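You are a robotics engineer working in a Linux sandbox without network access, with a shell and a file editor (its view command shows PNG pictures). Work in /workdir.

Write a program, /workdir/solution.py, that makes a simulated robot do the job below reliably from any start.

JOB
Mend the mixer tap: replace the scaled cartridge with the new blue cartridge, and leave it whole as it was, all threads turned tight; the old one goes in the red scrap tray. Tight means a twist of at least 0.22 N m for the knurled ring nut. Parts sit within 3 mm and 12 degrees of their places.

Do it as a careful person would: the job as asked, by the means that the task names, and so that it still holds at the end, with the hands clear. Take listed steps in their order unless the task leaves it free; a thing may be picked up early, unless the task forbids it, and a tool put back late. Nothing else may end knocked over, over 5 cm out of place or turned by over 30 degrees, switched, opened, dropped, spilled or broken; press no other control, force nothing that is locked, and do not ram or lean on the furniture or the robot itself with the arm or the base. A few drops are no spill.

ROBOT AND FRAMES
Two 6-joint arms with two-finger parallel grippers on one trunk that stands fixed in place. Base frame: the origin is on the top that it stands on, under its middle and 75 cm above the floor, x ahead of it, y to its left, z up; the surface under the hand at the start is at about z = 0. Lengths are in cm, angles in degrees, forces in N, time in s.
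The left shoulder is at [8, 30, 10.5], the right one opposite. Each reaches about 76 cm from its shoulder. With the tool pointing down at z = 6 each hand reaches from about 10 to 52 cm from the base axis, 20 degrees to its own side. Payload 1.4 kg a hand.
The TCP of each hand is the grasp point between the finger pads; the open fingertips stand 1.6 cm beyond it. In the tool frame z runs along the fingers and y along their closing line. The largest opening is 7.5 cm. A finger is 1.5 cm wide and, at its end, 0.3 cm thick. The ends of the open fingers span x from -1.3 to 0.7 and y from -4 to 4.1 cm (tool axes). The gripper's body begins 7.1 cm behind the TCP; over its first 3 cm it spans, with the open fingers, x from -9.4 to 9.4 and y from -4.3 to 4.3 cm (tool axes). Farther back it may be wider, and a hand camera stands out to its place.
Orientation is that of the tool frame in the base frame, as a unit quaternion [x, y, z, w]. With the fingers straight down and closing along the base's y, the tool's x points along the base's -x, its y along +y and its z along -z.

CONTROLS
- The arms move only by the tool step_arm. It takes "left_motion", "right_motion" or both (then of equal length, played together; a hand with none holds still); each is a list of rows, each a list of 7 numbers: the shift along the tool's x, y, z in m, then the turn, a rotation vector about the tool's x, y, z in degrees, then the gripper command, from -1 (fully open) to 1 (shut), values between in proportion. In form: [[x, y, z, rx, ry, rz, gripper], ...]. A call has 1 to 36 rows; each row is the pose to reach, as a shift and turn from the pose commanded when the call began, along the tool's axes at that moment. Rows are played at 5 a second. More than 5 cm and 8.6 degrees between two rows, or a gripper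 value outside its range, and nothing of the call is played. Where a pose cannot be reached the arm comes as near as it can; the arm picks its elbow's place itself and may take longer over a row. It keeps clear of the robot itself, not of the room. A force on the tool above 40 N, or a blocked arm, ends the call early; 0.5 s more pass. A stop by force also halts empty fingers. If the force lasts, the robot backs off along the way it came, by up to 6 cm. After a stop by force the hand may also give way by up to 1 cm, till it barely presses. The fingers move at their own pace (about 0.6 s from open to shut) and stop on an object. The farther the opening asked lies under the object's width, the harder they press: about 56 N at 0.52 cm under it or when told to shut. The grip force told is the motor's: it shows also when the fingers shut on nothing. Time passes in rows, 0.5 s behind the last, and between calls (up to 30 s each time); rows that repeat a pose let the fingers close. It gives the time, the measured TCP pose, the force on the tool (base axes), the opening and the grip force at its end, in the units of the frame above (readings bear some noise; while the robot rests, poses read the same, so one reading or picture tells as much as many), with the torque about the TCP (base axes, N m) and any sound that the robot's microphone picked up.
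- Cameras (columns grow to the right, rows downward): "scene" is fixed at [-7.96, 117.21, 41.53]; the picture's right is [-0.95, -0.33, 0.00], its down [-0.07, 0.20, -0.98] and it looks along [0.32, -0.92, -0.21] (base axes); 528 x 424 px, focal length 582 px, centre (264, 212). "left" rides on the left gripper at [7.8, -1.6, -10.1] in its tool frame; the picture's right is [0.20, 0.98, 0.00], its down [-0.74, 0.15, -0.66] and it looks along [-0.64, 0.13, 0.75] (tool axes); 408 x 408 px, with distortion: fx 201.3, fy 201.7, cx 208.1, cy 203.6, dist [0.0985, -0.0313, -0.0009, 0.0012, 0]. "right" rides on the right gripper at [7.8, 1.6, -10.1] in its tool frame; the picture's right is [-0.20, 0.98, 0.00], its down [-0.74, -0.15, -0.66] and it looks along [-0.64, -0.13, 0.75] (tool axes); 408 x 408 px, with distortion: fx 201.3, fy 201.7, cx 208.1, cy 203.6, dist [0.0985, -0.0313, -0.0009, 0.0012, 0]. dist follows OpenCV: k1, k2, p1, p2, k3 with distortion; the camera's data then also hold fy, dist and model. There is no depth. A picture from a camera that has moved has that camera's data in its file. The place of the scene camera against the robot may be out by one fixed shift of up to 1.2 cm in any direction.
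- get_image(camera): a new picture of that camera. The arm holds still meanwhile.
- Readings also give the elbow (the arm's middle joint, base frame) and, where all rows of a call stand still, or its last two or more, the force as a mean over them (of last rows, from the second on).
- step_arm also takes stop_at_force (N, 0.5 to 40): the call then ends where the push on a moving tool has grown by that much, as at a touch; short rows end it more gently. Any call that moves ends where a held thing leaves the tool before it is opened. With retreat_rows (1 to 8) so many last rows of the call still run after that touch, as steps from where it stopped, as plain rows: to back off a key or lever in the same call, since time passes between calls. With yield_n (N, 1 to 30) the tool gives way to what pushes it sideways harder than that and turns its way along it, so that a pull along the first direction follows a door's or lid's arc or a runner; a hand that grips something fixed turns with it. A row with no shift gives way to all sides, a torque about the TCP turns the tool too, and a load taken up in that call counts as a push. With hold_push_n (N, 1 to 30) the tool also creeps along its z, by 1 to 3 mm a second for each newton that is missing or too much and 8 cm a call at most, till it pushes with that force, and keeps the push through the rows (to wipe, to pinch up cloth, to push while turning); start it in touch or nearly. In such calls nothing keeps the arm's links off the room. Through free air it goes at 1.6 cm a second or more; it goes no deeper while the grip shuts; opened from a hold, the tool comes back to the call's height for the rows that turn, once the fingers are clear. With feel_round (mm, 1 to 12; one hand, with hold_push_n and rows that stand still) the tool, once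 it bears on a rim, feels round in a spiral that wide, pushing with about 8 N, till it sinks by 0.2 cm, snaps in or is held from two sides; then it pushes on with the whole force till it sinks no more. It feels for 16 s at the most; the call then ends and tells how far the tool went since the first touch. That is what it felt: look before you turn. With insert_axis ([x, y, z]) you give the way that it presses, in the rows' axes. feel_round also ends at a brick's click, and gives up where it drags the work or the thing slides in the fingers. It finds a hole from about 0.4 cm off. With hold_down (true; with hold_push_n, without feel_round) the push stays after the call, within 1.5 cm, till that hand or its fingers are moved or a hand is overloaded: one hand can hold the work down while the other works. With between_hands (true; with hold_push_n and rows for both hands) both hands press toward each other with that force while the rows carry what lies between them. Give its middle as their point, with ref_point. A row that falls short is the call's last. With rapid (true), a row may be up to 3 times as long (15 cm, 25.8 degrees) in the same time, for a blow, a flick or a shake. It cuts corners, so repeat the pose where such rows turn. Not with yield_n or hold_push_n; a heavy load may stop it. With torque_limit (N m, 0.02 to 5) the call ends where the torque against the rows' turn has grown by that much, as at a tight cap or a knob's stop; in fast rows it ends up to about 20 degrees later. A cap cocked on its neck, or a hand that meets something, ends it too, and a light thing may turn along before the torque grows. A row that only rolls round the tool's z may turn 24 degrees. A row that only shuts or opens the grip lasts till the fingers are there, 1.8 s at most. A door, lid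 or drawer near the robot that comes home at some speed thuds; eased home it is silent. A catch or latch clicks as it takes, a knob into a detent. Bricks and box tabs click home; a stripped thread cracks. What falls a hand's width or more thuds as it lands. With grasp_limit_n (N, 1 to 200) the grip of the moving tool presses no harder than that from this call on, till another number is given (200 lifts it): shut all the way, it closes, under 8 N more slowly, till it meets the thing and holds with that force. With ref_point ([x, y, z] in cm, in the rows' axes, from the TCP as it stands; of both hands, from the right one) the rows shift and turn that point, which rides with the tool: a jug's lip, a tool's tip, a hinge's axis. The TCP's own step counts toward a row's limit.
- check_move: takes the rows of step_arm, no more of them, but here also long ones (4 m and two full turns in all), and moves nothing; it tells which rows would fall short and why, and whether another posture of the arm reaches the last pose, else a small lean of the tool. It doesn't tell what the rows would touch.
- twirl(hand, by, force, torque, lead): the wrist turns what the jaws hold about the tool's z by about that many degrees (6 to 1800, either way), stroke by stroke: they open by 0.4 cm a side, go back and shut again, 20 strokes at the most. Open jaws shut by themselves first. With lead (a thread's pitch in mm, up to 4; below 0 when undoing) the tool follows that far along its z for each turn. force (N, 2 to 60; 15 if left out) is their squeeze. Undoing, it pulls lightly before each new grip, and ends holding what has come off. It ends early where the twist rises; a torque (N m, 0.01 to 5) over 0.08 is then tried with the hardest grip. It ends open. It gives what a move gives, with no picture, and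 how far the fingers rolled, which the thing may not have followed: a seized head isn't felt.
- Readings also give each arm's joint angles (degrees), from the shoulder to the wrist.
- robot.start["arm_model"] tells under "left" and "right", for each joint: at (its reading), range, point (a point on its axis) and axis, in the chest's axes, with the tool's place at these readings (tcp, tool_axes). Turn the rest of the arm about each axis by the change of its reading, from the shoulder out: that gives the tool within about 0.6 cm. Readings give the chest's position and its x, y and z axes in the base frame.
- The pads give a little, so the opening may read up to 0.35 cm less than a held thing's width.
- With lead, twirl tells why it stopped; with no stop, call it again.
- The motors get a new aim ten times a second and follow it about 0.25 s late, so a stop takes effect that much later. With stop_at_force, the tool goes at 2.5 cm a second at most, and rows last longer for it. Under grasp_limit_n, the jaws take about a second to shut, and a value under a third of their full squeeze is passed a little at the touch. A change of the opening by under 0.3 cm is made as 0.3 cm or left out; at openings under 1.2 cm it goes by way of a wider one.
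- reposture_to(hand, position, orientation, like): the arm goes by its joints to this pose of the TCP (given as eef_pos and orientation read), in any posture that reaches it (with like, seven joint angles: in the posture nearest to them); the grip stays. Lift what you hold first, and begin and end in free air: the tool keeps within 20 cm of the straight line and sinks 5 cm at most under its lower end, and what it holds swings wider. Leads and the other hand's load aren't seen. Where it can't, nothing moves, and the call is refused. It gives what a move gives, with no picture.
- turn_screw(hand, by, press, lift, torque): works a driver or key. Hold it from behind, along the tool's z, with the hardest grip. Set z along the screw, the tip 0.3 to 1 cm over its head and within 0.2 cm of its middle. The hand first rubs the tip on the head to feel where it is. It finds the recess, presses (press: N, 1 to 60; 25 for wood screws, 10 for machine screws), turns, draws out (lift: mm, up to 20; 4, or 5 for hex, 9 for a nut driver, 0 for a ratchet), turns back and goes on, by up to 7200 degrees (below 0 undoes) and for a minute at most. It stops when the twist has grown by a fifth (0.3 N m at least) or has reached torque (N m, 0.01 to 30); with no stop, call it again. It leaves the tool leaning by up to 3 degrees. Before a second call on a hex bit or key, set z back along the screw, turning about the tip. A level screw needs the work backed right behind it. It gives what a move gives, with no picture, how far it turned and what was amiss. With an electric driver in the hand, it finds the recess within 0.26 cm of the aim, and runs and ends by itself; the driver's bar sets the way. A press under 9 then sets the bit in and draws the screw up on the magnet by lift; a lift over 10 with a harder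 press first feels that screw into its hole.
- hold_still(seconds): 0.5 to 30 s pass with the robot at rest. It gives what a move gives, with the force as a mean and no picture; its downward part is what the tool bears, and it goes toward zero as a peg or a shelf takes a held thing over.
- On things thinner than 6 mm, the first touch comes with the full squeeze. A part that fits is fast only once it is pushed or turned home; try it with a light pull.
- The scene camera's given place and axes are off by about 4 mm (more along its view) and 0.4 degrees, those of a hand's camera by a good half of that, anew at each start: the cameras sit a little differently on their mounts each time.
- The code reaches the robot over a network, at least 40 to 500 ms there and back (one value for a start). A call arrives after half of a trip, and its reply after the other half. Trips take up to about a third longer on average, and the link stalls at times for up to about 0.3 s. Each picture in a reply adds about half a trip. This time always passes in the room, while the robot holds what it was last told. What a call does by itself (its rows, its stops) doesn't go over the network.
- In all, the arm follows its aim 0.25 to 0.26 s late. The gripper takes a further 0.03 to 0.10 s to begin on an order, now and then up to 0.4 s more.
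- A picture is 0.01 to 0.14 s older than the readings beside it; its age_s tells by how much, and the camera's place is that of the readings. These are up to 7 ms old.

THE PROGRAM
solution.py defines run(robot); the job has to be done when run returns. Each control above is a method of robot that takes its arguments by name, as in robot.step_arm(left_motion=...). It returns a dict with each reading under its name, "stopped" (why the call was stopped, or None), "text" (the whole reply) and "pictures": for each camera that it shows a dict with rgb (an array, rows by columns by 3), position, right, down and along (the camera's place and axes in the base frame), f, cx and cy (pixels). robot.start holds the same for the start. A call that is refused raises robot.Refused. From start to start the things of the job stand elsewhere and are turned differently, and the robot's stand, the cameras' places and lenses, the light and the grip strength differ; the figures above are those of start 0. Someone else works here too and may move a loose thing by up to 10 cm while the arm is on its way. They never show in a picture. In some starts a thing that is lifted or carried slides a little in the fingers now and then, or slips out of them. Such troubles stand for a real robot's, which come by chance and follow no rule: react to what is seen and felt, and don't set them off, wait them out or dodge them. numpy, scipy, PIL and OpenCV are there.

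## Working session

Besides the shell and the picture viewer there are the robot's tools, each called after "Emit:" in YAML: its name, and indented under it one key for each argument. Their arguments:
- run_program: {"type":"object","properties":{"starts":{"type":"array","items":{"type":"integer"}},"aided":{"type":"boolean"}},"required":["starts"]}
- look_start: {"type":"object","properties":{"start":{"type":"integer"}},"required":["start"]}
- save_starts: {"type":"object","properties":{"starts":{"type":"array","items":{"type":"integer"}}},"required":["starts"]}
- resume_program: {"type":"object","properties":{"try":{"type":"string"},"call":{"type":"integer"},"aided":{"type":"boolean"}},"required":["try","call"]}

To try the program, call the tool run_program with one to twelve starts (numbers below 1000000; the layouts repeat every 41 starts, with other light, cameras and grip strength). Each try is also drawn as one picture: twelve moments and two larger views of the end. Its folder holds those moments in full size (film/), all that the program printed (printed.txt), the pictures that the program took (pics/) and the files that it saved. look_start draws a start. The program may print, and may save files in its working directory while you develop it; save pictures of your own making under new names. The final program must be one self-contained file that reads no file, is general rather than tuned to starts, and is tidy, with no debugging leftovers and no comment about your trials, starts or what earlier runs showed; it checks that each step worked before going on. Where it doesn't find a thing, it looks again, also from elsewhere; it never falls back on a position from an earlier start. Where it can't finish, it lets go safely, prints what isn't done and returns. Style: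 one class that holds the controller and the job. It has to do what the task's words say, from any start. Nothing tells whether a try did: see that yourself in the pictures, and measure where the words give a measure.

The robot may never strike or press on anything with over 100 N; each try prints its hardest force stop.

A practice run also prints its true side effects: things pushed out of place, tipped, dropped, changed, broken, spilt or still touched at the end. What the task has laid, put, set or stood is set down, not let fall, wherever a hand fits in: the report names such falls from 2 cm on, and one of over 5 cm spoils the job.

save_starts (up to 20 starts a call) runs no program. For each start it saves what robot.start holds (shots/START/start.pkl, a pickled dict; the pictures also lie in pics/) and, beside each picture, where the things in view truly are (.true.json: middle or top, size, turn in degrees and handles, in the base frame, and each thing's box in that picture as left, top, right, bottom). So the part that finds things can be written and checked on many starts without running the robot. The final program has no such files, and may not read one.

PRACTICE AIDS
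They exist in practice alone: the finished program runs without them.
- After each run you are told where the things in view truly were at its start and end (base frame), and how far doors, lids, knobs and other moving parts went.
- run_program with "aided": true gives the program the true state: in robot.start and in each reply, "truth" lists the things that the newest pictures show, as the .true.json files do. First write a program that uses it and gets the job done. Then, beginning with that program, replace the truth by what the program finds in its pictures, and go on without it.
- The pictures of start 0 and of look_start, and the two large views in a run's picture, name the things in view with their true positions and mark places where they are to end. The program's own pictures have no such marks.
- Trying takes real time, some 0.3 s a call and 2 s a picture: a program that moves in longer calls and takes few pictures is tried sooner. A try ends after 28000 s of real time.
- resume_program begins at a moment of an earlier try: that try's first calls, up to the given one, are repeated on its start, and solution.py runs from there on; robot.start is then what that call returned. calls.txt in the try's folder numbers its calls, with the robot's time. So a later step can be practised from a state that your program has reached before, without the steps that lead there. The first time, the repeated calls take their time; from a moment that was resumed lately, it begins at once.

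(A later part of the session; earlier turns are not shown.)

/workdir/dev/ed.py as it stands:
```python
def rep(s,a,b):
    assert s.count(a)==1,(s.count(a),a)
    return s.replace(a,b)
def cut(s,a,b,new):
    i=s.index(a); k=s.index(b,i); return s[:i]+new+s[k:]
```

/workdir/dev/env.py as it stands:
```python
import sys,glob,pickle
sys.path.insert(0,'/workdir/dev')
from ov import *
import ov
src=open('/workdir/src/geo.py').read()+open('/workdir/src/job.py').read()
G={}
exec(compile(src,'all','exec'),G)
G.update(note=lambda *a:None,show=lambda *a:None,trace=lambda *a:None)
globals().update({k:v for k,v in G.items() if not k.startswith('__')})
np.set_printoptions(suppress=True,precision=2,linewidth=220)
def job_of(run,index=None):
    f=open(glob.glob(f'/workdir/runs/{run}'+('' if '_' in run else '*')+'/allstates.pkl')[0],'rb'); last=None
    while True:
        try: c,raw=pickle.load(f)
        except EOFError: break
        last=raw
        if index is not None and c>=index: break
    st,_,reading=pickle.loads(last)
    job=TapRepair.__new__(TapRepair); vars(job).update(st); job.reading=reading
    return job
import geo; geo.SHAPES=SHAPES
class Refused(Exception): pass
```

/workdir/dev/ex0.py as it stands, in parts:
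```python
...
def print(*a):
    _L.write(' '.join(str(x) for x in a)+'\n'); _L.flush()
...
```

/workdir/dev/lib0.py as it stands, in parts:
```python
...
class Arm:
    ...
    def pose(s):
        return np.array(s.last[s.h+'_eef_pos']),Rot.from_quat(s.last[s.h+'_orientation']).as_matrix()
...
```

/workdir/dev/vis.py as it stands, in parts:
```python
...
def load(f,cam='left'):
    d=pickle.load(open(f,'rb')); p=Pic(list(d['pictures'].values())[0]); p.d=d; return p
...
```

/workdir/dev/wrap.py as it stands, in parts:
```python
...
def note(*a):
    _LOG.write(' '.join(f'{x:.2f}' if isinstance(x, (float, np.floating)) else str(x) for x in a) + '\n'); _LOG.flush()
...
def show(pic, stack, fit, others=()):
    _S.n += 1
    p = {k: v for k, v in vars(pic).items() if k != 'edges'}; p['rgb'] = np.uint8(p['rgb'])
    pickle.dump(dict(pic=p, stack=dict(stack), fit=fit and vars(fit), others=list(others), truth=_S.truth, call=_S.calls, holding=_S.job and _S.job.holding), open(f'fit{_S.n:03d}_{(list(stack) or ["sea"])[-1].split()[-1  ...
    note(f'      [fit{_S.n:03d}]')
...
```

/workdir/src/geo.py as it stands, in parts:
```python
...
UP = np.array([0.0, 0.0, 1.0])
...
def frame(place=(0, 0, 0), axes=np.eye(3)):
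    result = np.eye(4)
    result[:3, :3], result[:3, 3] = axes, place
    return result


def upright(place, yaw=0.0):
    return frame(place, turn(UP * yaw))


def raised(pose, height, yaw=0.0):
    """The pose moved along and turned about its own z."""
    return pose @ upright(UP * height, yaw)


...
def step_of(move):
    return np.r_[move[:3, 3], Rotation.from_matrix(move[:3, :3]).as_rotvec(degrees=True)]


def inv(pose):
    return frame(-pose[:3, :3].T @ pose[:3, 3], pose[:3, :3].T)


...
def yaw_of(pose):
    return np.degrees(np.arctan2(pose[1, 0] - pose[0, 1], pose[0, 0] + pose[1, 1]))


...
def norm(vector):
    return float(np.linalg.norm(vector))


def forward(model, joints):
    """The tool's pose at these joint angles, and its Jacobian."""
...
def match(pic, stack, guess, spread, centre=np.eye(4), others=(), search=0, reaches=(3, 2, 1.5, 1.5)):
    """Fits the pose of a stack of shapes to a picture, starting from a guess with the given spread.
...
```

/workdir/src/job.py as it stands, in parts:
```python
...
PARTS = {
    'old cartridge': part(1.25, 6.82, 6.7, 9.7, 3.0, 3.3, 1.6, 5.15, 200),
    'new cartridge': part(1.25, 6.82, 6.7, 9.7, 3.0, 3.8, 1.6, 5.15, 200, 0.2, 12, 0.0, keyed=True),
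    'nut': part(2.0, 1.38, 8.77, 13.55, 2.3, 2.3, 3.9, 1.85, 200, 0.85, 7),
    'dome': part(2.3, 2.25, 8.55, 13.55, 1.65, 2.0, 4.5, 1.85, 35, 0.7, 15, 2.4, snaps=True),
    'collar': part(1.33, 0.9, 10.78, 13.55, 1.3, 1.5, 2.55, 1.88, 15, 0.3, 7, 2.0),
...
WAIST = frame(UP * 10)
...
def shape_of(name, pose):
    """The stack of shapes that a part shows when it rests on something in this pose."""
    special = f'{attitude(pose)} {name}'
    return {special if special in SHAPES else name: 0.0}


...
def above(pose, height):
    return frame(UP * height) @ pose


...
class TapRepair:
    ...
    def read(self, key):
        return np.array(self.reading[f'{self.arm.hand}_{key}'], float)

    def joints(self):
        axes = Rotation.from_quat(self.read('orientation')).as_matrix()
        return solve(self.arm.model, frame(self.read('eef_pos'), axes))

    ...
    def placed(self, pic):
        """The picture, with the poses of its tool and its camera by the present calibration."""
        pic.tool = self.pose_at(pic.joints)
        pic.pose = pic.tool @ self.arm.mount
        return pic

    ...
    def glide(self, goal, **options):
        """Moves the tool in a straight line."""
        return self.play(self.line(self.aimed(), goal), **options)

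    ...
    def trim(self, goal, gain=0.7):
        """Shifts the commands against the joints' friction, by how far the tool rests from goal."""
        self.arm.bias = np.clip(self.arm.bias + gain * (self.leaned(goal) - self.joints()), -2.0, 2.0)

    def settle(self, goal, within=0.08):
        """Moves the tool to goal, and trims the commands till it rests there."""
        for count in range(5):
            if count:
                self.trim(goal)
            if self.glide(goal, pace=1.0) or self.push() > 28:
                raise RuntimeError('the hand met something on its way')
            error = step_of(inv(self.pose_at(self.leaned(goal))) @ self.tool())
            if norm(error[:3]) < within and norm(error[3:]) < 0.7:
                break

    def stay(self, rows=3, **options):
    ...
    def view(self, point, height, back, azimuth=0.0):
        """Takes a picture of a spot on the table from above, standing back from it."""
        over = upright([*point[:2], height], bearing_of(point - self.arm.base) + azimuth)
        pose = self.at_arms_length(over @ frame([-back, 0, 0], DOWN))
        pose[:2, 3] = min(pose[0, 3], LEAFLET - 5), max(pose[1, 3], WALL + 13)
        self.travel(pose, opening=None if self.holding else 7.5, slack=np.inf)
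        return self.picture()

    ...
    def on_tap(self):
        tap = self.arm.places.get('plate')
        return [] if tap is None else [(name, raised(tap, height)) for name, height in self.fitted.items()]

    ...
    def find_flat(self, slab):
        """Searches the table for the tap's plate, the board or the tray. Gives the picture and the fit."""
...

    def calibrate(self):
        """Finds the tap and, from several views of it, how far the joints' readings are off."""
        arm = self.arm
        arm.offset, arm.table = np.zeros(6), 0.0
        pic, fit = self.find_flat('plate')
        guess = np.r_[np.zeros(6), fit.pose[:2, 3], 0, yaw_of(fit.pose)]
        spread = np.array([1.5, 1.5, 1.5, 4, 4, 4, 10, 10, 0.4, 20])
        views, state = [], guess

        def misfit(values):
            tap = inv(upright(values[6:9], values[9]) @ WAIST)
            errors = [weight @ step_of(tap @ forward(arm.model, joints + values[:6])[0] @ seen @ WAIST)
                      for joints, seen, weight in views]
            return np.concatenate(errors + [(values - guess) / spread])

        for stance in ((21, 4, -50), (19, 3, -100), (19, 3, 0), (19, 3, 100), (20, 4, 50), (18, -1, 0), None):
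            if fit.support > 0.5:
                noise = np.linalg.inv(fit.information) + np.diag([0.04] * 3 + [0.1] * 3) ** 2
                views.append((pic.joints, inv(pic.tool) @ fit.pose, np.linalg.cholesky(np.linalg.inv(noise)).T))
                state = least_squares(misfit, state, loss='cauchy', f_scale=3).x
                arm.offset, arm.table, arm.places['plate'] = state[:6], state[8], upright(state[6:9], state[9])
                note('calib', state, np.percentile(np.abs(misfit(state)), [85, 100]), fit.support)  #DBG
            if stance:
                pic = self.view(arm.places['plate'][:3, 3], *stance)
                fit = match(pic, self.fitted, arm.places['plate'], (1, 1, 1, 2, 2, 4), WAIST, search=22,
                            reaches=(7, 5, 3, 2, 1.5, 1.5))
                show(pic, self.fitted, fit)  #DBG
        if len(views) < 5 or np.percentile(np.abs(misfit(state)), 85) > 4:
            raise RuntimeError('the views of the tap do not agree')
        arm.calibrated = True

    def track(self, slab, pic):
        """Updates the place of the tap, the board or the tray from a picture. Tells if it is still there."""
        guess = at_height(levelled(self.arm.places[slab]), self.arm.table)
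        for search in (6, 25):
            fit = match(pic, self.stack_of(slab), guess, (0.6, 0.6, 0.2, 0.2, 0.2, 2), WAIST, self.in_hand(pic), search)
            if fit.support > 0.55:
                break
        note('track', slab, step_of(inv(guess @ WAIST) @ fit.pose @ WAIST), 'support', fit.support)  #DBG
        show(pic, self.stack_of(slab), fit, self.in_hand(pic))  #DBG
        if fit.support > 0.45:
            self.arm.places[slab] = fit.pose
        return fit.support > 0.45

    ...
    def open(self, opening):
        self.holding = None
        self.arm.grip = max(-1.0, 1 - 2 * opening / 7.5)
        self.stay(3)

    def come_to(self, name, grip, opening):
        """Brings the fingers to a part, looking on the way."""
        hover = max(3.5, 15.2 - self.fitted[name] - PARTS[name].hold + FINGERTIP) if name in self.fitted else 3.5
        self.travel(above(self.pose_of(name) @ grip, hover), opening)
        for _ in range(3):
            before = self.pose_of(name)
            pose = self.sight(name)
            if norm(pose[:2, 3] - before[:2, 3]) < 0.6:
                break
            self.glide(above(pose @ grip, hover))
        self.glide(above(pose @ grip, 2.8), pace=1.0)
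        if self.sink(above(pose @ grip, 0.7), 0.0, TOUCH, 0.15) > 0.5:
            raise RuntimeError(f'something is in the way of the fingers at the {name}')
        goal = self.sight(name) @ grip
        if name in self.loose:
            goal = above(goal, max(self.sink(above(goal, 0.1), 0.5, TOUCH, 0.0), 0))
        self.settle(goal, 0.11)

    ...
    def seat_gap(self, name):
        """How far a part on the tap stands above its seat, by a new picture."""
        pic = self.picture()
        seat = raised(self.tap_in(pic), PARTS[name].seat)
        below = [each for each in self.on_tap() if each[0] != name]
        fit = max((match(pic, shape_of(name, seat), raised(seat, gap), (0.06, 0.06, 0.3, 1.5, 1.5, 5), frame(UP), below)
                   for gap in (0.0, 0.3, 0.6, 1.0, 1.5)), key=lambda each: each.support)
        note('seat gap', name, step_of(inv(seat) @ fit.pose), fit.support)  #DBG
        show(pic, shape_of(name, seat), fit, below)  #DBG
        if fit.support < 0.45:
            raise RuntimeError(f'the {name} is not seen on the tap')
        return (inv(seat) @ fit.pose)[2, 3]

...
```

View /tmp/b.png

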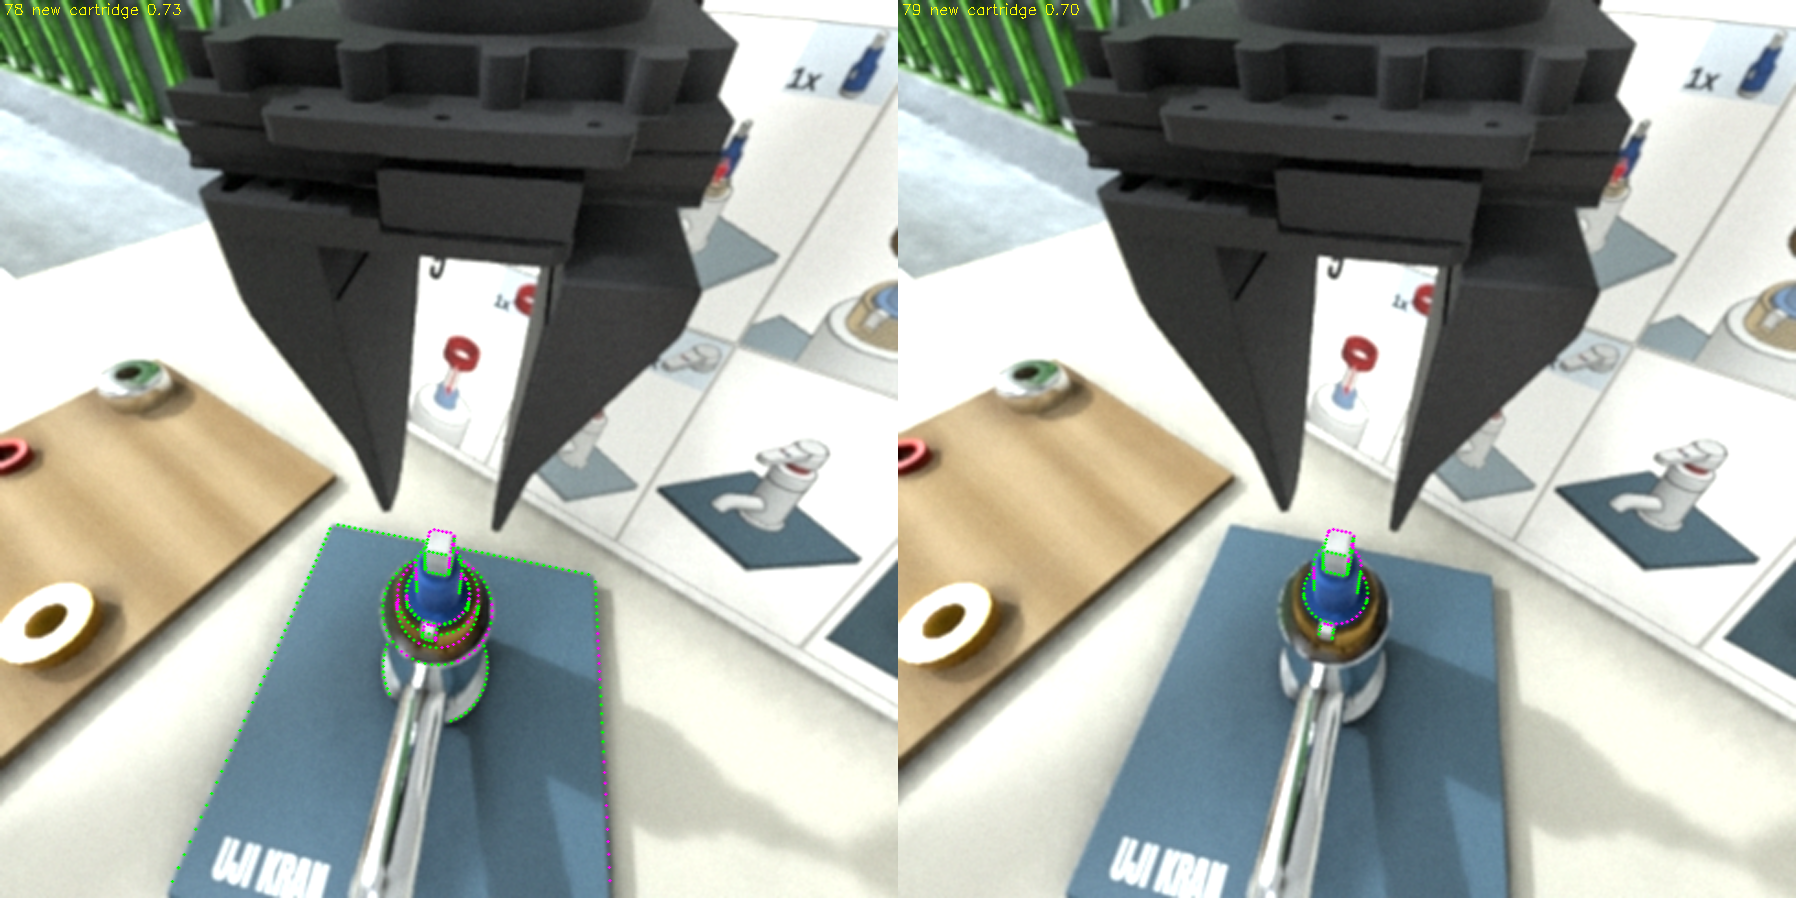

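View /tmp/a.png

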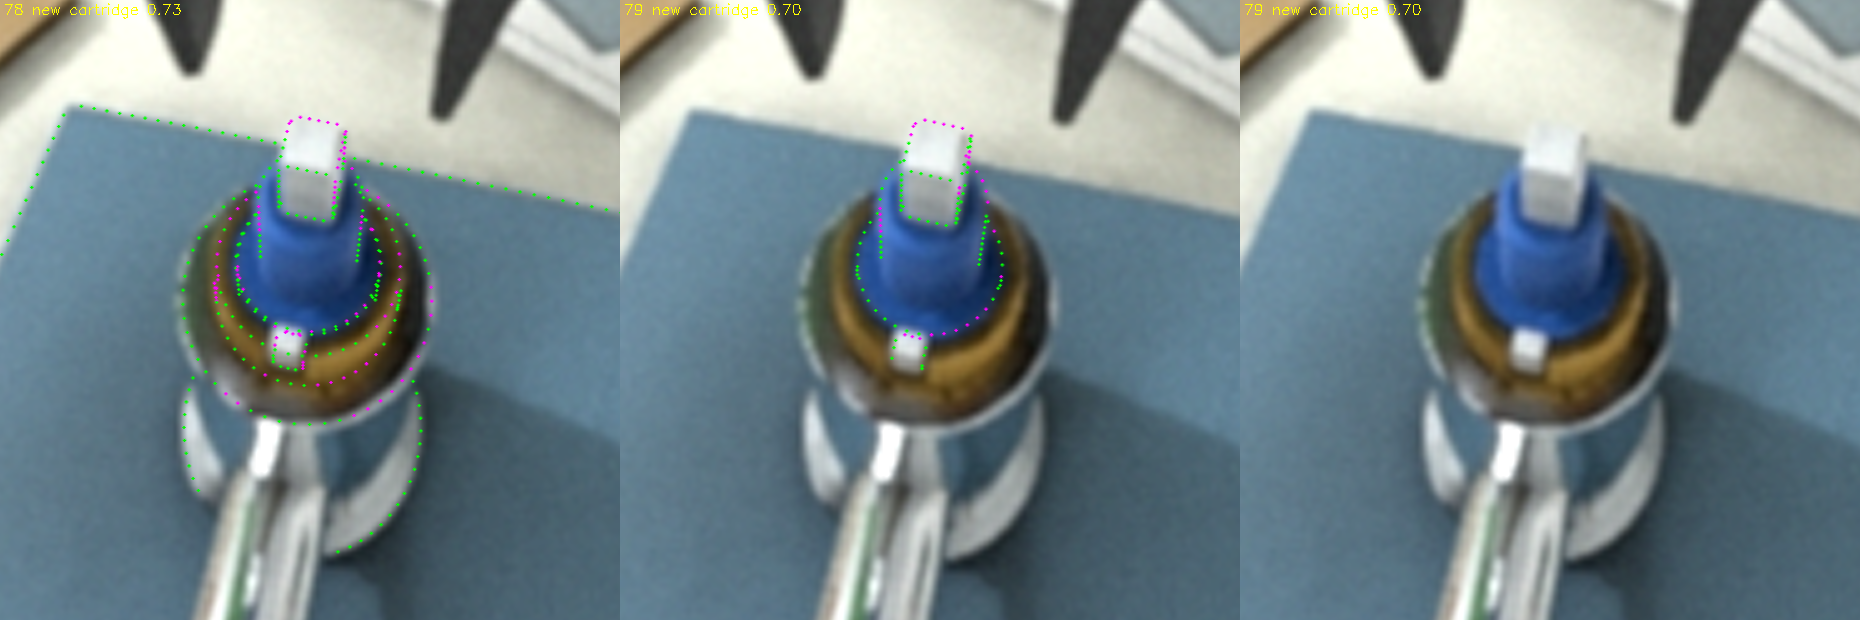

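```bash
cd /workdir && cat > /tmp/t4.py <<'E'
import sys,re; sys.path.insert(0,'/workdir/dev')
from env import *
rows=[]
for lg in sorted(glob.glob('/workdir/runs/0[23]*/log.txt')):
    run=lg.split('/')[-2]
    for m in re.finditer(r'seat gap new cartridge \[(.*)\] .*\n *\[fit(\d+)',open(lg).read()):
        n=int(m.group(2))
        try: pic,d=load(run,n)
        except Exception as e: continue
        tap=dict(d['others'])['tap']; name='new cartridge'; seat=raised(tap,6.7); out=[]
        for spread,centre in (((0.06,0.06,0.3,1.5,1.5,5),1.0),((0.04,0.04,0.3,0.5,0.5,5),3.4),((0.06,0.06,0.3,0.5,0.5,5),3.4),((0.06,0.06,0.3,1.5,1.5,5),3.4),((0.02,0.02,0.3,1.5,1.5,5),3.4),((0.02,0.02,0.3,0.5,0.5,5),3.4)):
            fit=max((match(pic,{name:0.},raised(seat,g),spread,frame(UP*centre),d['others']) for g in (0,0.3,0.6,1.0,1.5)),key=lambda f:f.support)
            out.append((inv(seat)@fit.pose)[2,3])
        tr=[t['centre'][2] for t in (d['truth'] or []) if t['name'].startswith('blue') and 'centre' in t]
        rows.append(out)
        if max(np.abs(out))>0.17 or tr and tr[0]>10.15: print(run,n,np.array(out),tr)
rows=np.array(rows); print(len(rows),rows.mean(0),rows.std(0),rows.max(0))
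E
OMP_NUM_THREADS=1 python3 /tmp/t4.py; cat > /tmp/t5.py <<'E'
import sys,re; sys.path.insert(0,'/workdir/dev')
from env import *
for p in sorted(glob.glob('/workdir/runs/03[5-7]*/allstates.pkl')):
    f=open(p,'rb'); n={'left':np.zeros(6,int),'right':np.zeros(6,int)}
    while True:
        try: c,raw=pickle.load(f)
        except EOFError: break
        a=pickle.loads(raw)[0]['arm']; n[a.hand]+=np.abs(a.bias)>1.99
    if n['left'].any() or n['right'].any(): print(p.split('/')[-2],n)
E
python3 /tmp/t5.py
```

```text
021_start44 218 [0.34 0.25 0.23 0.29 0.28 0.95] [2.2]
023_start1 74 [ 0.01 -0.2  -0.15 -0.15 -0.15 -0.21] [10.2]
023_start17 86 [ 0.18  0.01  0.03  0.06  0.02 -0.05] [10.1]
023_start19 72 [ 0.03 -0.14 -0.12 -0.14 -0.18 -0.17] [10.1]
023_start50 83 [ 0.02 -0.17 -0.06 -0.02 -0.18 -0.15] [10.1]
023_start53 72 [ 0.09 -0.1  -0.04  0.03 -0.1  -0.15] [10.2]
024_start56 204 [ 0.21 -0.04 -0.04  0.07  0.02 -0.05] [10.2]
024_start57 242 [ 0.03  0.02  0.06  0.04 -0.05 -0.01] [10.2]
026_start90 84 [ 0.07 -0.2  -0.17 -0.03 -0.22 -0.22] [10.2]
026_start91 79 [ 0.04 -0.17 -0.02 -0.   -0.17 -0.17] [10.1]
026_start92 72 [ 0.01 -0.18 -0.18 -0.16 -0.17 -0.19] [10.1]
026_start93 72 [ 0.2   0.02  0.09  0.11  0.03 -0.  ] [10.1]
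026_start94 72 [ 0.15 -0.11 -0.07 -0.   -0.06 -0.14] [10.2]
026_start97 79 [ 0.02 -0.11 -0.08 -0.05 -0.1  -0.15] [10.2]
030_start124 79 [ 0.03 -0.17 -0.18 -0.08 -0.2  -0.21] [10.2]
030_start125 76 [-0.07 -0.2  -0.19 -0.18 -0.18 -0.21] [10.1]
030_start126 87 [ 0.04 -0.17 -0.15 -0.14 -0.17 -0.17] [10.2]
030_start128 86 [ 0.01 -0.09 -0.12  0.02 -0.13 -0.12] [10.2]
030_start129 77 [ 0.03 -0.16 -0.15 -0.09 -0.17 -0.17] [10.2]
030_start130 79 [-0.01 -0.21 -0.19 -0.18 -0.18 -0.22] [10.2]
030_start138 83 [ 0.19  0.01  0.01  0.04  0.   -0.  ] [10.2]
030_start142 76 [-0.   -0.21 -0.15 -0.16 -0.16 -0.22] [10.2]
032_start168 76 [ 0.1  -0.18 -0.18 -0.01 -0.15 -0.17] [10.2]
032_start170 79 [ 0.03 -0.18 -0.14 -0.12 -0.19 -0.19] [10.1]
032_start173 84 [ 0.04 -0.14 -0.11 -0.14 -0.17 -0.17] [10.1]
032_start178 83 [ 0.14 -0.1  -0.   -0.03 -0.09 -0.09] [10.2]
032_start181 83 [ 0.19 -0.03  0.01  0.05 -0.09 -0.07] [10.1]
034_start23 92 [ 0.08 -0.07 -0.    0.08 -0.18 -0.12] [10.1]
035_start173 84 [ 0.06 -0.18 -0.16 -0.1  -0.15 -0.2 ] [10.2]
035_start178 89 [ 0.13 -0.13 -0.14 -0.13 -0.14 -0.16] [10.2]
035_start23 76 [ 0.07 -0.11 -0.16  0.04 -0.11 -0.13] [10.2]
035_start63 75 [ 0.18 -0.08 -0.04 -0.02 -0.16 -0.12] [10.2]
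035_start64 79 [ 0.08 -0.09  0.03  0.06 -0.17 -0.13] [10.2]
035_start65 76 [-0.16 -0.18 -0.17 -0.17 -0.17 -0.18] [10.2]
035_start67 78 [ 0.05 -0.09 -0.08  0.04  0.   -0.12] [10.2]
036_start103 79 [ 0.21  0.03  0.08 -0.03  0.01  0.01] [10.2]
036_start124 79 [-0.02 -0.21 -0.22 -0.13 -0.22 -0.25] [10.2]
036_start206 78 [ 0.01 -0.2  -0.18 -0.09 -0.16 -0.22] [10.2]
036_start68 77 [ 0.14 -0.12 -0.21 -0.01 -0.2  -0.21] [10.2]
036_start69 76 [-0.07 -0.24 -0.2  -0.2  -0.23 -0.25] [10.2]
036_start70 76 [ 0.2   0.03  0.1   0.07 -0.01 -0.  ] [10.1]
037_start248 78 [ 0.01 -0.21 -0.2  -0.15 -0.19 -0.22] [10.2]
037_start252 80 [-0.02 -0.15 -0.14 -0.09 -0.16 -0.16] [10.2]
037_start253 79 [ 0.04 -0.12 -0.08 -0.07 -0.14 -0.14] [10.2]
037_start254 87 [ 0.01 -0.18 -0.17 -0.16 -0.12 -0.17] [10.2]
037_start257 75 [ 0.4   0.03  0.12  0.09  0.15 -0.03] [10.2]
037_start257 79 [0.35 0.01 0.13 0.03 0.01 0.03] [10.1]
037_start257 106 [ 0.36 -0.02 -0.05 -0.05 -0.04 -0.01] [10.1]
037_start257 110 [0.17 0.07 0.08 0.05 0.02 0.02] [10.1]
95 [ 0.08 -0.08 -0.04 -0.02 -0.09 -0.09] [0.09 0.08 0.09 0.09 0.08 0.13] [0.4  0.25 0.23 0.29 0.28 0.95]
036_start103 {'left': array([0, 0, 3, 0, 0, 0]), 'right': array([0, 0, 0, 0, 0, 0])}
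037_start257 {'left': array([0, 0, 0, 6, 7, 0]), 'right': array([0, 0, 0, 0, 0, 0])}
037_start259 {'left': array([0, 0, 0, 0, 0, 0]), 'right': array([ 0,  0, 61,  0,  0,  0])}
```

```bash
cd /workdir && cat > /tmp/e1.py <<'E'
import sys; sys.path.insert(0,'/workdir/dev')
from ed import *
s=open('/workdir/src/job.py').read()
s=cut(s,"    def calibrate(self):","    def track(self, slab, pic):",'''    def calibrate(self):
        """Finds the tap and, from several views of it, how far the joints' readings are off.

        Each new estimate is tried on all the pictures so far, and each of them keeps its best fit.
        """
        arm = self.arm
        arm.offset, arm.table = np.zeros(6), 0.0
        first, found = self.find_flat('plate')
        guess = np.r_[np.zeros(6), found.pose[:2, 3], 0, yaw_of(found.pose)]
        spread = np.array([1.5, 1.5, 1.5, 4, 4, 4, 10, 10, 0.4, 20])
        pics, fits, views, state = [first], [found], {}, guess

        def misfit(values):
            tap = inv(upright(values[6:9], values[9]) @ WAIST)
            errors = [weight @ step_of(tap @ forward(arm.model, pics[k].joints + values[:6])[0] @ seen @ WAIST)
                      for k, (_, seen, weight) in views.items()]
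            return np.concatenate(errors + [(values - guess) / spread])

        for stance in ((21, 4, -50), (19, 3, -100), (19, 3, 0), (19, 3, 100), (20, 4, 50), (18, -1, 0), None, None):
            for k, (pic, fit) in enumerate(zip(pics, fits)):
                if fit.support > 0.5 and (k not in views or fit.score > views[k][0]):
                    noise = np.linalg.inv(fit.information) + np.diag([0.04] * 3 + [0.1] * 3) ** 2
                    views[k] = fit.score, inv(pic.tool) @ fit.pose, np.linalg.cholesky(np.linalg.inv(noise)).T
            state = min((least_squares(misfit, start, loss='cauchy', f_scale=3) for start in (state, guess)),
                        key=lambda each: each.cost).x
            arm.offset, arm.table, arm.places['plate'] = state[:6], state[8], upright(state[6:9], state[9])
            note('calib', state, np.percentile(np.abs(misfit(state)), [85, 100]), [round(each[0]) for each in views.values()])  #DBG
            if stance:
                pics.append(self.view(arm.places['plate'][:3, 3], *stance))
            fits = [match(self.placed(pic), self.fitted, arm.places['plate'], (1, 1, 1, 2, 2, 4), WAIST, search=22,
                          reaches=(7, 5) * bool(stance) + (3, 2, 1.5, 1.5)) for pic in pics]
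            if stance: show(pics[-1], self.fitted, fits[-1])  #DBG
        if len(views) < 5 or np.percentile(np.abs(misfit(state)), 85) > 4:
            raise RuntimeError('the views of the tap do not agree')
        arm.calibrated = True

''')
s=rep(s,"self.joints()), -2.0, 2.0)","self.joints()), -4.0, 4.0)")
s=rep(s,"""        for count in range(5):
            if count:
                self.trim(goal)
""","""        for count in range(8):
            if count:
                self.trim(goal)
""")
s=rep(s,"""            if norm(error[:3]) < within and norm(error[3:]) < 0.7:
                break
""","""            if max(norm(error[:3]) / within, norm(error[3:]) / 0.7) < (1 if count < 4 else 2):
                break
""")
s=rep(s,"""        self.glide(above(pose @ grip, 2.8), pace=1.0)
""","""        self.settle(above(pose @ grip, 2.8), 0.35)
""")
s=rep(s,"""        below = [each for each in self.on_tap() if each[0] != name]
        fit = max((match(pic, shape_of(name, seat), raised(seat, gap), (0.06, 0.06, 0.3, 1.5, 1.5, 5), frame(UP), below)
""","""        below, centre = [each for each in self.on_tap() if each[0] != name], frame(UP * PARTS[name].height / 2)
        fit = max((match(pic, shape_of(name, seat), raised(seat, gap), (0.06, 0.06, 0.3, 1.5, 1.5, 5), centre, below)
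""")
s=rep(s,"def settle(self, goal, within=0.08):","def settle(self, goal, within):")
s=rep(s,"norm(error[3:]) / 0.7)","norm(error[3:]) / max(0.7, 3.5 * within))")
open('/workdir/src/job.py','w').write(s)
E
python3 /tmp/e1.py; grep -n "settle(" src/job.py; cat > /tmp/t6.py <<'E'
import sys,re,time; sys.path.insert(0,'/workdir/dev')
from env import *
import env
part_=int(sys.argv[1])
logs=sorted(glob.glob('/workdir/runs/03[5-7]*/log.txt'))[part_::2]
for lg in logs:
    run=lg.split('/')[-2]; t=open(lg).read()
    ms=list(re.finditer(r'\[fit(\d+)\]\ncalib (\[.*\]) (\[.*\])',t))
    groups=[]
    for m in ms:
        n=int(m.group(1))
        if groups and n-groups[-1][0][0]<7: groups[-1].append((n,m))
        else: groups.append([(n,m)])
    for g in groups:
        n0=g[0][0]; L=[load(run,n) for n in range(n0,n0+7)]
        job=job_of(run,L[0][1]['call']); it=iter(L[1:]); last=[]
        G['note']=lambda *a:last.append(a)
        job.find_flat=lambda s:(job.placed(L[0][0]),SimpleNamespace(**L[0][1]['fit']))
        job.view=lambda *a:job.placed(next(it)[0]); t0=time.time()
        try: job.calibrate(); ok=''
        except RuntimeError: ok='FAIL'
        old=np.array(g[-1][1].group(2)[1:-1].split(),float)
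        print(run,job.arm.hand[0],g[-1][1].group(3),'->',last[-1][2],'d',np.abs(last[-1][1]-old).max().round(2),last[-1][3],ok,'%.1fs'%(time.time()-t0),flush=True)
E
(OMP_NUM_THREADS=1 python3 /tmp/t6.py 0 > /tmp/o0 2>&1 &  OMP_NUM_THREADS=1 python3 /tmp/t6.py 1 > /tmp/o1 2>&1; wait); sort /tmp/o0 /tmp/o1
```

```text
347:    def settle(self, goal, within):
747:        self.settle(above(pose @ grip, 2.8), 0.35)
753:        self.settle(goal, 0.11)
826:        self.settle(above(goal, 1.5), 0.2)
946:        self.settle(above(goal, max(self.sink(goal, 1.5, TOUCH, 0.0), 0)), 0.2)
984:        self.settle(start, 0.15)
1065:        self.settle(self.pose_of('nut') @ grip_on('nut', azimuth), 0.12)
1162:            self.settle(raised(self.arm.places['plate'], height, yaw) @ inv(self.held), 0.15)
035_start173 l [2.02 4.89] -> [2.06 4.56] d 0.14 [74, 73, 103, 77, 90, 72, 67]  7.1s
035_start173 r [2.94 6.7 ] -> [2.95 6.7 ] d 0.01 [154, 148, 150, 146, 159, 135, 134]  3.5s
035_start178 l [2.13 5.89] -> [2.16 5.86] d 0.02 [47, 80, 87, 48, 75, 82, 67]  7.2s
035_start178 r [1.92 4.69] -> [1.91 4.75] d 0.02 [134, 145, 154, 146, 151, 147, 136]  3.9s
035_start180 l [2.34 3.97] -> [2.32 4.07] d 0.03 [65, 88, 100, 55, 97, 63, 55]  7.2s
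035_start180 r [2.44 3.95] -> [2.3  3.92] d 0.09 [119, 130, 152, 114, 123, 119, 132]  3.9s
035_start23 l [1.83 4.19] -> [1.81 4.19] d 0.02 [92, 97, 104, 82, 85, 87, 82]  7.5s
035_start25 l [2.07 4.58] -> [2.08 4.58] d 0.01 [78, 99, 111, 74, 102, 78, 44]  7.1s
035_start25 r [2.29 5.4 ] -> [2.28 5.28] d 0.01 [163, 156, 177, 141, 167, 148, 125]  3.4s
035_start61 l [2.29 4.75] -> [2.27 4.75] d 0.02 [88, 97, 109, 84, 103, 105, 92]  7.1s
035_start62 l [1.77 5.23] -> [1.78 5.16] d 0.09 [29, 76, 81, 60, 81, 67, 73]  7.3s
035_start63 l [1.55 4.64] -> [1.55 4.65] d 0.01 [64, 85, 94, 65, 92, 70, 77]  7.2s
035_start64 l [1.58 4.15] -> [1.66 4.03] d 0.13 [100, 96, 102, 76, 93, 92, 82]  7.4s
035_start65 l [2.35 5.66] -> [2.38 5.68] d 0.02 [55, 68, 82, 77, 97, 79, 67]  7.9s
035_start67 l [2.  4.7] -> [2.   4.68] d 0.03 [48, 81, 93, 59, 76, 98, 87]  7.3s
036_start103 l [2.35 7.  ] -> [2.34 6.98] d 0.01 [56, 53, 60, 35, 39, 44, 52]  7.2s
036_start104 l [1.67 4.38] -> [1.66 4.33] d 0.01 [108, 103, 114, 70, 99, 81, 74]  7.1s
036_start124 l [2.35 5.55] -> [2.36 4.  ] d 0.1 [80, 55, 86, 88, 96, 66, 67]  7.0s
036_start145 l [1.84 3.77] -> [1.85 3.78] d 0.04 [86, 84, 87, 51, 93, 75, 65]  7.1s
036_start206 l [2.59 6.89] -> [2.6  5.29] d 0.18 [76, 54, 87, 92, 82, 68, 74]  7.5s
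036_start214 l [2.   5.89] -> [2.   5.82] d 0.0 [98, 81, 107, 83, 99, 73, 84]  7.2s
036_start214 r [2.19 4.6 ] -> [2.18 4.6 ] d 0.01 [165, 146, 154, 146, 155, 135, 140]  3.3s
036_start219 l [2.08 4.38] -> [1.99 4.39] d 0.05 [72, 103, 101, 68, 79, 83, 76]  7.4s
036_start219 r [2.04 3.2 ] -> [2.05 3.21] d 0.01 [153, 162, 160, 153, 159, 157, 144]  3.6s
036_start22 l [2.61 4.83] -> [2.57 4.83] d 0.02 [68, 60, 71, 32, 67, 45, 53]  7.3s
036_start66 l [1.68 5.06] -> [1.68 5.06] d 0.0 [91, 106, 116, 88, 107, 88, 55]  6.8s
036_start66 r [1.94 5.43] -> [1.94 5.4 ] d 0.01 [156, 149, 168, 132, 163, 151, 122]  3.3s
036_start68 l [2.01 6.1 ] -> [2.42 5.95] d 0.4 [40, 33, 62, 66, 78, 38, 59]  7.2s
036_start69 l [2.96 5.93] -> [2.42 6.72] d 0.41 [57, 46, 81, 75, 103, 59, 75]  7.4s
036_start70 l [1.91 6.12] -> [1.92 6.11] d 0.02 [91, 79, 90, 92, 91, 79, 88]  7.0s
037_start246 l [2.24 4.24] -> [2.26 4.26] d 0.01 [80, 86, 109, 62, 88, 102, 89]  7.2s
037_start248 l [2.1  4.94] -> [2.11 4.95] d 0.02 [72, 62, 101, 88, 105, 71, 77]  6.9s
037_start249 l [2.02 3.46] -> [2.03 3.49] d 0.01 [114, 123, 124, 78, 103, 102, 87]  7.2s
037_start249 r [2.27 4.5 ] -> [2.08 3.31] d 0.06 [139, 130, 141, 109, 116, 123, 117]  3.5s
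037_start250 l [1.85 5.05] -> [1.74 5.59] d 0.36 [53, 88, 95, 68, 78, 77, 75]  7.4s
037_start251 l [2.18 4.86] -> [2.17 5.02] d 0.11 [79, 67, 114, 98, 118, 87, 86]  7.3s
037_start251 r [ 4.56 20.62] -> [2.59 5.03] d 2.28 [150, 137, 132, 141, 141, 120, 127]  4.2s
037_start251 r [ 5.58 21.85] -> [1.59 3.8 ] d 1.42 [157, 139, 134, 117, 142, 123, 129]  3.8s
037_start251 r [ 5.6  23.71] -> [1.7  3.64] d 1.16 [148, 135, 137, 118, 132, 109, 124]  4.1s
037_start251 r [ 7.21 22.53] -> [2.11 4.04] d 1.7 [149, 132, 140, 127, 135, 126, 125]  4.1s
037_start251 r [ 7.72 24.73] -> [2.02 4.58] d 4.35 [147, 135, 121, 131, 129, 115, 124]  3.8s
037_start251 r [ 7.97 21.64] -> [2.09 5.3 ] d 0.48 [151, 145, 139, 118, 133, 115, 127]  3.8s
037_start252 l [2.64 7.52] -> [2.55 7.47] d 0.01 [62, 51, 70, 62, 92, 55, 61]  7.5s
037_start253 l [2.09 4.19] -> [2.25 4.26] d 0.13 [109, 63, 99, 87, 99, 87, 76]  7.0s
037_start254 l [2.21 4.65] -> [2.56 4.1 ] d 0.17 [79, 48, 72, 75, 100, 69, 78]  7.5s
037_start254 r [2.07 4.54] -> [2.07 4.55] d 0.01 [186, 177, 175, 182, 169, 157, 153]  3.6s
037_start256 l [1.67 3.07] -> [1.69 3.08] d 0.01 [80, 93, 99, 71, 106, 99, 92]  6.9s
037_start257 l [1.97 6.02] -> [1.94 5.4 ] d 0.1 [59, 65, 79, 43, 65, 69, 63]  7.2s
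037_start258 l [1.85 4.82] -> [2.   4.76] d 0.47 [76, 63, 85, 69, 80, 75, 72]  6.9s
037_start259 l [1.94 4.73] -> [1.75 4.85] d 0.16 [66, 67, 86, 36, 66, 51, 32]  7.1s
037_start259 r [2.63 4.44] -> [2.62 4.46] d 0.01 [168, 142, 165, 123, 167, 138, 112]  3.8s
```

```bash
cd /workdir && sed -n '1796,$p' runs/037_start257/log.txt | grep -E "TROUBLE|^search|examined|clearest|GRASP|truth.*leve|landed|^held|^spot" | sed 's/array//g' | cut -c1-210 | awk '!/^held/' | head -90
```

```text
TROUBLE the lever slipped out of the fingers ['refit', 'put_on', 'travel', 'play', 'lose_hold']
      truth mixer.leve [30.9, 49.5, 2.3] y-94 t180
search lever [18.93 51.3   0.46] [(([30.47, 50.  ,  2.42]), 32), (([30.39, 49.75,  2.58]), 30), (([29.44, 52.82,  1.72]), 23), (([35.35, 19.37,  0.49]), 20)]
examined lever [30.47 49.99  2.87] tilt 178.27 yaw 94.00 score 106.35
clearest 1.37 [27.69 50.27  1.69] -95.84 [  0.04  -0.09   2.6    0.     0.   114.  ]
GRASP lever [   0.      0.09   -0.22   97.29 -149.81   -1.66]
spot lever [27.85 50.16  4.01] -98.58 tilt 179.93 moved [ 0.17 -0.1  -0.06] support 0.57
spot lever [27.97 50.43  3.96] 128.93 tilt 179.97 moved [ 0.12  0.26 -0.05] support 0.53
      truth mixer.leve [30.9, 49.6, 4.0] y-95 t179
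clearest 10.68 [26.04 48.07  1.56] -18.00 [ 0.51  0.    2.65  0.   36.    0.  ]
      truth mixer.leve [27.5, 49.7, 5.2] y-20 t179
      truth mixer.leve [27.6, 49.7, 2.3] y-19 t180
spot lever [26.02 48.04  3.77] -66.65 tilt 179.96 moved [-0.05 -0.03 -0.03] support 0.67
GRASP lever [  0.51  -0.    -0.27 171.15   0.02  55.64]
spot lever [26.25 47.51  3.79] 172.07 tilt 179.99 moved [ 0.24 -0.52  0.02] support 0.69
spot lever [26.43 47.48  3.86] -92.22 tilt 179.99 moved [ 0.18 -0.03  0.07] support 0.75
      truth mixer.leve [28.1, 50.1, 5.1] y-103 t91
      truth mixer.leve [28.5, 49.5, 3.3] y-112 t90
clearest 7.40 [27.2  47.82  2.11] -18.38 [ 2.88 -0.09  4.31  0.    0.   60.  ]
      truth mixer.leve [28.0, 50.5, 2.6] y61 t90
search lever [26.21 48.15  4.01] [(([27.66, 50.84,  3.13]), 26), (([27.35, 51.07,  3.12]), 25), (([27.73, 48.32,  3.25]), 21), (([35.35, 19.37,  0.49]), 20)]
examined lever [27.57 50.92  3.3 ] tilt 90.77 yaw 138.64 score 63.01
clearest 12.17 [25.95 48.67  1.81] -33.04 [ 2.88 -0.09  4.31  0.    0.   60.  ]
      truth mixer.leve [25.9, 52.0, 2.6] y27 t90
search lever [25.07 49.24  3.72] [(([25.39, 52.76,  2.79]), 27), (([25.39, 52.76,  2.79]), 27), (([25.02, 52.7 ,  3.06]), 20), (([35.35, 19.37,  0.49]), 20)]
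examined lever [25.4  52.44  3.44] tilt 92.10 yaw 104.54 score 84.01
clearest 1.58 [22.84 51.35  1.94] -156.98 [  0.1  -0.    2.9   0.    0.  180. ]
clearest 6.49 [31.66 38.34  1.56] 90.00 [   0.03   -0.14    2.88    0.24   -0.3  -179.82]
      truth mixer.leve [32.0, 35.1, 5.0] y-91 t90
      truth mixer.leve [32.3, 34.5, 2.5] y-83 t90
search lever [32.77 38.28  3.58] [(([35.35, 19.37,  0.49]), 20), (([51.49, 23.67,  2.  ]), 10), (([56.46, 17.96,  1.62]), 9)]
search lever [27.63 42.5   0.  ] [(([35.35, 19.37,  0.49]), 20), (([51.49, 23.67,  2.  ]), 10), (([56.46, 17.96,  1.62]), 9)]
search lever [30.88 27.82  0.  ] [(([27.17, 32.26,  2.  ]), 21), (([35.35, 19.37,  0.49]), 20), (([31.97, 34.7 ,  3.01]), 18), (([55.52, 30.67,  1.63]), 17)]
search lever [41.33 46.48  0.  ] [(([35.35, 19.37,  0.49]), 20), (([31.97, 34.7 ,  3.01]), 18), (([55.52, 30.67,  1.63]), 17), (([55.66, 20.77,  1.77]), 14)]
search lever [19.98 30.    0.  ] [(([25.46, 33.22,  2.04]), 21), (([25.47, 33.22,  2.03]), 21), (([35.35, 19.37,  0.49]), 20), (([32.86, 32.29,  2.01]), 20)]
search lever [44.83 26.6   0.  ] [(([25.46, 33.22,  2.04]), 21), (([25.47, 33.22,  2.03]), 21), (([35.35, 19.37,  0.49]), 20), (([32.86, 32.29,  2.01]), 20)]
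search lever [12.98 42.12  0.  ] [(([25.46, 33.22,  2.04]), 21), (([25.47, 33.22,  2.03]), 21), (([35.35, 19.37,  0.49]), 20), (([32.86, 32.29,  2.01]), 20)]
search lever [16.55 52.66  0.  ] [(([25.46, 33.22,  2.04]), 21), (([25.47, 33.22,  2.03]), 21), (([35.35, 19.37,  0.49]), 20), (([32.86, 32.29,  2.01]), 20)]
search lever [28.35 61.95  0.  ] [(([25.46, 33.22,  2.04]), 21), (([25.47, 33.22,  2.03]), 21), (([35.35, 19.37,  0.49]), 20), (([32.86, 32.29,  2.01]), 20)]
search lever [25.13 13.93  0.  ] [(([25.46, 33.22,  2.04]), 21), (([25.47, 33.22,  2.03]), 21), (([35.35, 19.37,  0.49]), 20), (([32.86, 32.29,  2.01]), 20)]
search lever [12.98 17.88  0.  ] [(([25.46, 33.22,  2.04]), 21), (([25.47, 33.22,  2.03]), 21), (([35.35, 19.37,  0.49]), 20), (([32.86, 32.29,  2.01]), 20)]
search lever [37.93  7.63  0.  ] [(([25.46, 33.22,  2.04]), 21), (([25.47, 33.22,  2.03]), 21), (([35.35, 19.37,  0.49]), 20), (([32.86, 32.29,  2.01]), 20)]
search lever [ 1.64 54.62  0.  ] [(([25.46, 33.22,  2.04]), 21), (([25.47, 33.22,  2.03]), 21), (([35.35, 19.37,  0.49]), 20), (([32.86, 32.29,  2.01]), 20)]
search lever [14.53  6.51  0.  ] [(([25.46, 33.22,  2.04]), 21), (([25.47, 33.22,  2.03]), 21), (([35.35, 19.37,  0.49]), 20), (([32.86, 32.29,  2.01]), 20)]
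search lever [25.48 -3.77  0.  ] [(([25.46, 33.22,  2.04]), 21), (([25.47, 33.22,  2.03]), 21), (([35.35, 19.37,  0.49]), 20), (([32.86, 32.29,  2.01]), 20)]
examined lever [32.14 34.7   2.95] tilt 90.74 yaw -0.11 score 37.63
examined lever [25.73 16.7   1.83] tilt 105.26 yaw 17.46 score 49.05
clearest 70.53 [24.55 19.22  0.21] 114.97 [  0.5   -0.     2.89  37.42  -0.   176.07]
TROUBLE the fingers missed the lever ['refit', 'put_by', 'carry_clear', 'take_hold']
search lever [25.6  19.68  2.42] [(([35.35, 19.37,  0.49]), 25), (([27.51, 33.  ,  1.92]), 9), (([29.45, -1.62,  2.08]), 8), (([27.51, 33.01,  1.92]), 8)]
search lever [25.13 13.93  0.  ] [(([25.13, 17.91,  3.12]), 22), (([27.51, 33.  ,  1.92]), 9), (([29.45, -1.62,  2.08]), 8), (([31.43, 17.45,  2.75]), 8)]
examined lever [25.48 18.16  1.6 ] tilt 91.43 yaw 18.05 score 41.53
search lever [30.88 27.82  0.  ] [(([55.59, 30.75,  1.63]), 18), (([31.97, 34.69,  2.96]), 9), (([27.51, 33.  ,  1.92]), 9), (([29.45, -1.62,  2.08]), 8)]
search lever [19.98 30.    0.  ] [(([55.59, 30.75,  1.63]), 18), (([25.43, 33.21,  2.04]), 14), (([25.46, 33.22,  2.02]), 14), (([32.96, 33.54,  1.99]), 13)]
search lever [12.98 17.88  0.  ] [(([55.59, 30.75,  1.63]), 18), (([25.43, 33.21,  2.04]), 14), (([25.46, 33.22,  2.02]), 14), (([32.96, 33.54,  1.99]), 13)]
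search lever [14.53  6.51  0.  ] [(([55.59, 30.75,  1.63]), 18), (([25.43, 33.21,  2.04]), 14), (([25.46, 33.22,  2.02]), 14), (([32.96, 33.54,  1.99]), 13)]
search lever [37.93  7.63  0.  ] [(([55.59, 30.75,  1.63]), 18), (([56.6 ,  3.56,  2.04]), 16), (([25.43, 33.21,  2.04]), 14), (([25.46, 33.22,  2.02]), 14)]
search lever [44.83 26.6   0.  ] [(([55.59, 30.75,  1.63]), 18), (([56.6 ,  3.56,  2.04]), 16), (([25.43, 33.21,  2.04]), 14), (([25.46, 33.22,  2.02]), 14)]
search lever [27.63 42.5   0.  ] [(([55.59, 30.75,  1.63]), 18), (([56.6 ,  3.56,  2.04]), 16), (([25.43, 33.21,  2.04]), 14), (([25.46, 33.22,  2.02]), 14)]
search lever [25.48 -3.77  0.  ] [(([55.59, 30.75,  1.63]), 18), (([56.6 ,  3.56,  2.04]), 16), (([25.43, 33.21,  2.04]), 14), (([25.46, 33.22,  2.02]), 14)]
search lever [12.98 42.12  0.  ] [(([55.59, 30.75,  1.63]), 18), (([56.6 ,  3.56,  2.04]), 16), (([25.43, 33.21,  2.04]), 14), (([25.46, 33.22,  2.02]), 14)]
search lever [41.33 46.48  0.  ] [(([55.59, 30.75,  1.63]), 18), (([56.6 ,  3.56,  2.04]), 16), (([25.43, 33.21,  2.04]), 14), (([25.46, 33.22,  2.02]), 14)]
search lever [16.55 52.66  0.  ] [(([55.59, 30.75,  1.63]), 18), (([56.6 ,  3.56,  2.04]), 16), (([25.43, 33.21,  2.04]), 14), (([25.46, 33.22,  2.02]), 14)]
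search lever [28.35 61.95  0.  ] [(([55.59, 30.75,  1.63]), 18), (([56.6 ,  3.56,  2.04]), 16), (([25.43, 33.21,  2.04]), 14), (([25.46, 33.22,  2.02]), 14)]
search lever [ 1.64 54.62  0.  ] [(([55.59, 30.75,  1.63]), 18), (([56.6 ,  3.56,  2.04]), 16), (([25.43, 33.21,  2.04]), 14), (([25.46, 33.22,  2.02]), 14)]
examined lever [31.92 34.74  2.78] tilt 89.35 yaw -6.59 score 52.10
clearest 4.77 [31.92 37.5   1.34] -177.11 [  3.03  -0.     4.31   0.     0.   180.  ]
      truth mixer.leve [35.6, 34.4, 2.5] y-113 t90
search lever [32.97 37.56  3.22] [(([36.18, 34.5 ,  1.5 ]), 22), (([35.35, 19.37,  0.49]), 20), (([37.26, 39.49,  3.15]), 16), (([25.56, 31.75,  2.01]), 8)]
examined lever [35.51 34.74  2.96] tilt 95.01 yaw -34.32 score 67.12
clearest 2.96 [36.84 37.2   1.33] 61.64 [-0.1  0.   2.9  0.   0.   0. ]
clearest 2.53 [27.82 45.87  1.56] -9.00 [-0.07 -0.14  2.81 -0.19 -0.23  0.02]
      truth mixer.leve [25.0, 45.6, 5.2] y170 t90
      truth mixer.leve [25.2, 45.7, 2.6] y172 t90
search lever [27.66 44.8   3.47] [(([24.79, 46.37,  3.  ]), 23), (([24.79, 46.37,  3.  ]), 22), (([35.35, 19.37,  0.49]), 20), (([24.67, 46.3 ,  3.19]), 19)]
examined lever [24.7  46.05  3.49] tilt 92.47 yaw -104.52 score 62.75
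clearest 8.45 [27.4  45.3   1.68] 77.28 [  2.84   0.05   4.31   0.     0.   -30.  ]
      truth mixer.leve [23.6, 41.8, 2.3] y-139 t0
search lever [27.17 44.28  3.63] [(([23.14, 42.48,  2.48]), 41), (([23.14, 42.48,  2.48]), 41), (([35.35, 19.37,  0.49]), 20)]
examined lever [23.23 42.29  3.  ] tilt 2.44 yaw -140.89 score 76.32
GRASP lever [  0.03  -0.1    1.85   0.     0.   105.  ]
spot lever [25.36 40.04  1.7 ] -140.17 tilt 0.07 moved [ 0.37 -0.08  0.  ] support 0.77
spot lever [25.37 40.16  1.66] -140.86 tilt 0.11 moved [ 0.02  0.12 -0.04] support 0.75
      truth mixer.leve [23.8, 41.9, 4.0] y-139 t0
      truth mixer.leve [33.3, 17.8, 16.4] y-62 t1
      truth mixer.leve [33.2, 18.0, 16.3] y-61 t1
      truth mixer.leve [33.0, 18.0, 16.0] y-61 t2
      truth mixer.leve [33.1, 17.9, 15.5] y-61 t2
      truth mixer.leve [33.1, 17.9, 15.4] y-61 t2
      truth mixer.leve [33.1, 17.9, 15.1] y-61 t2
```

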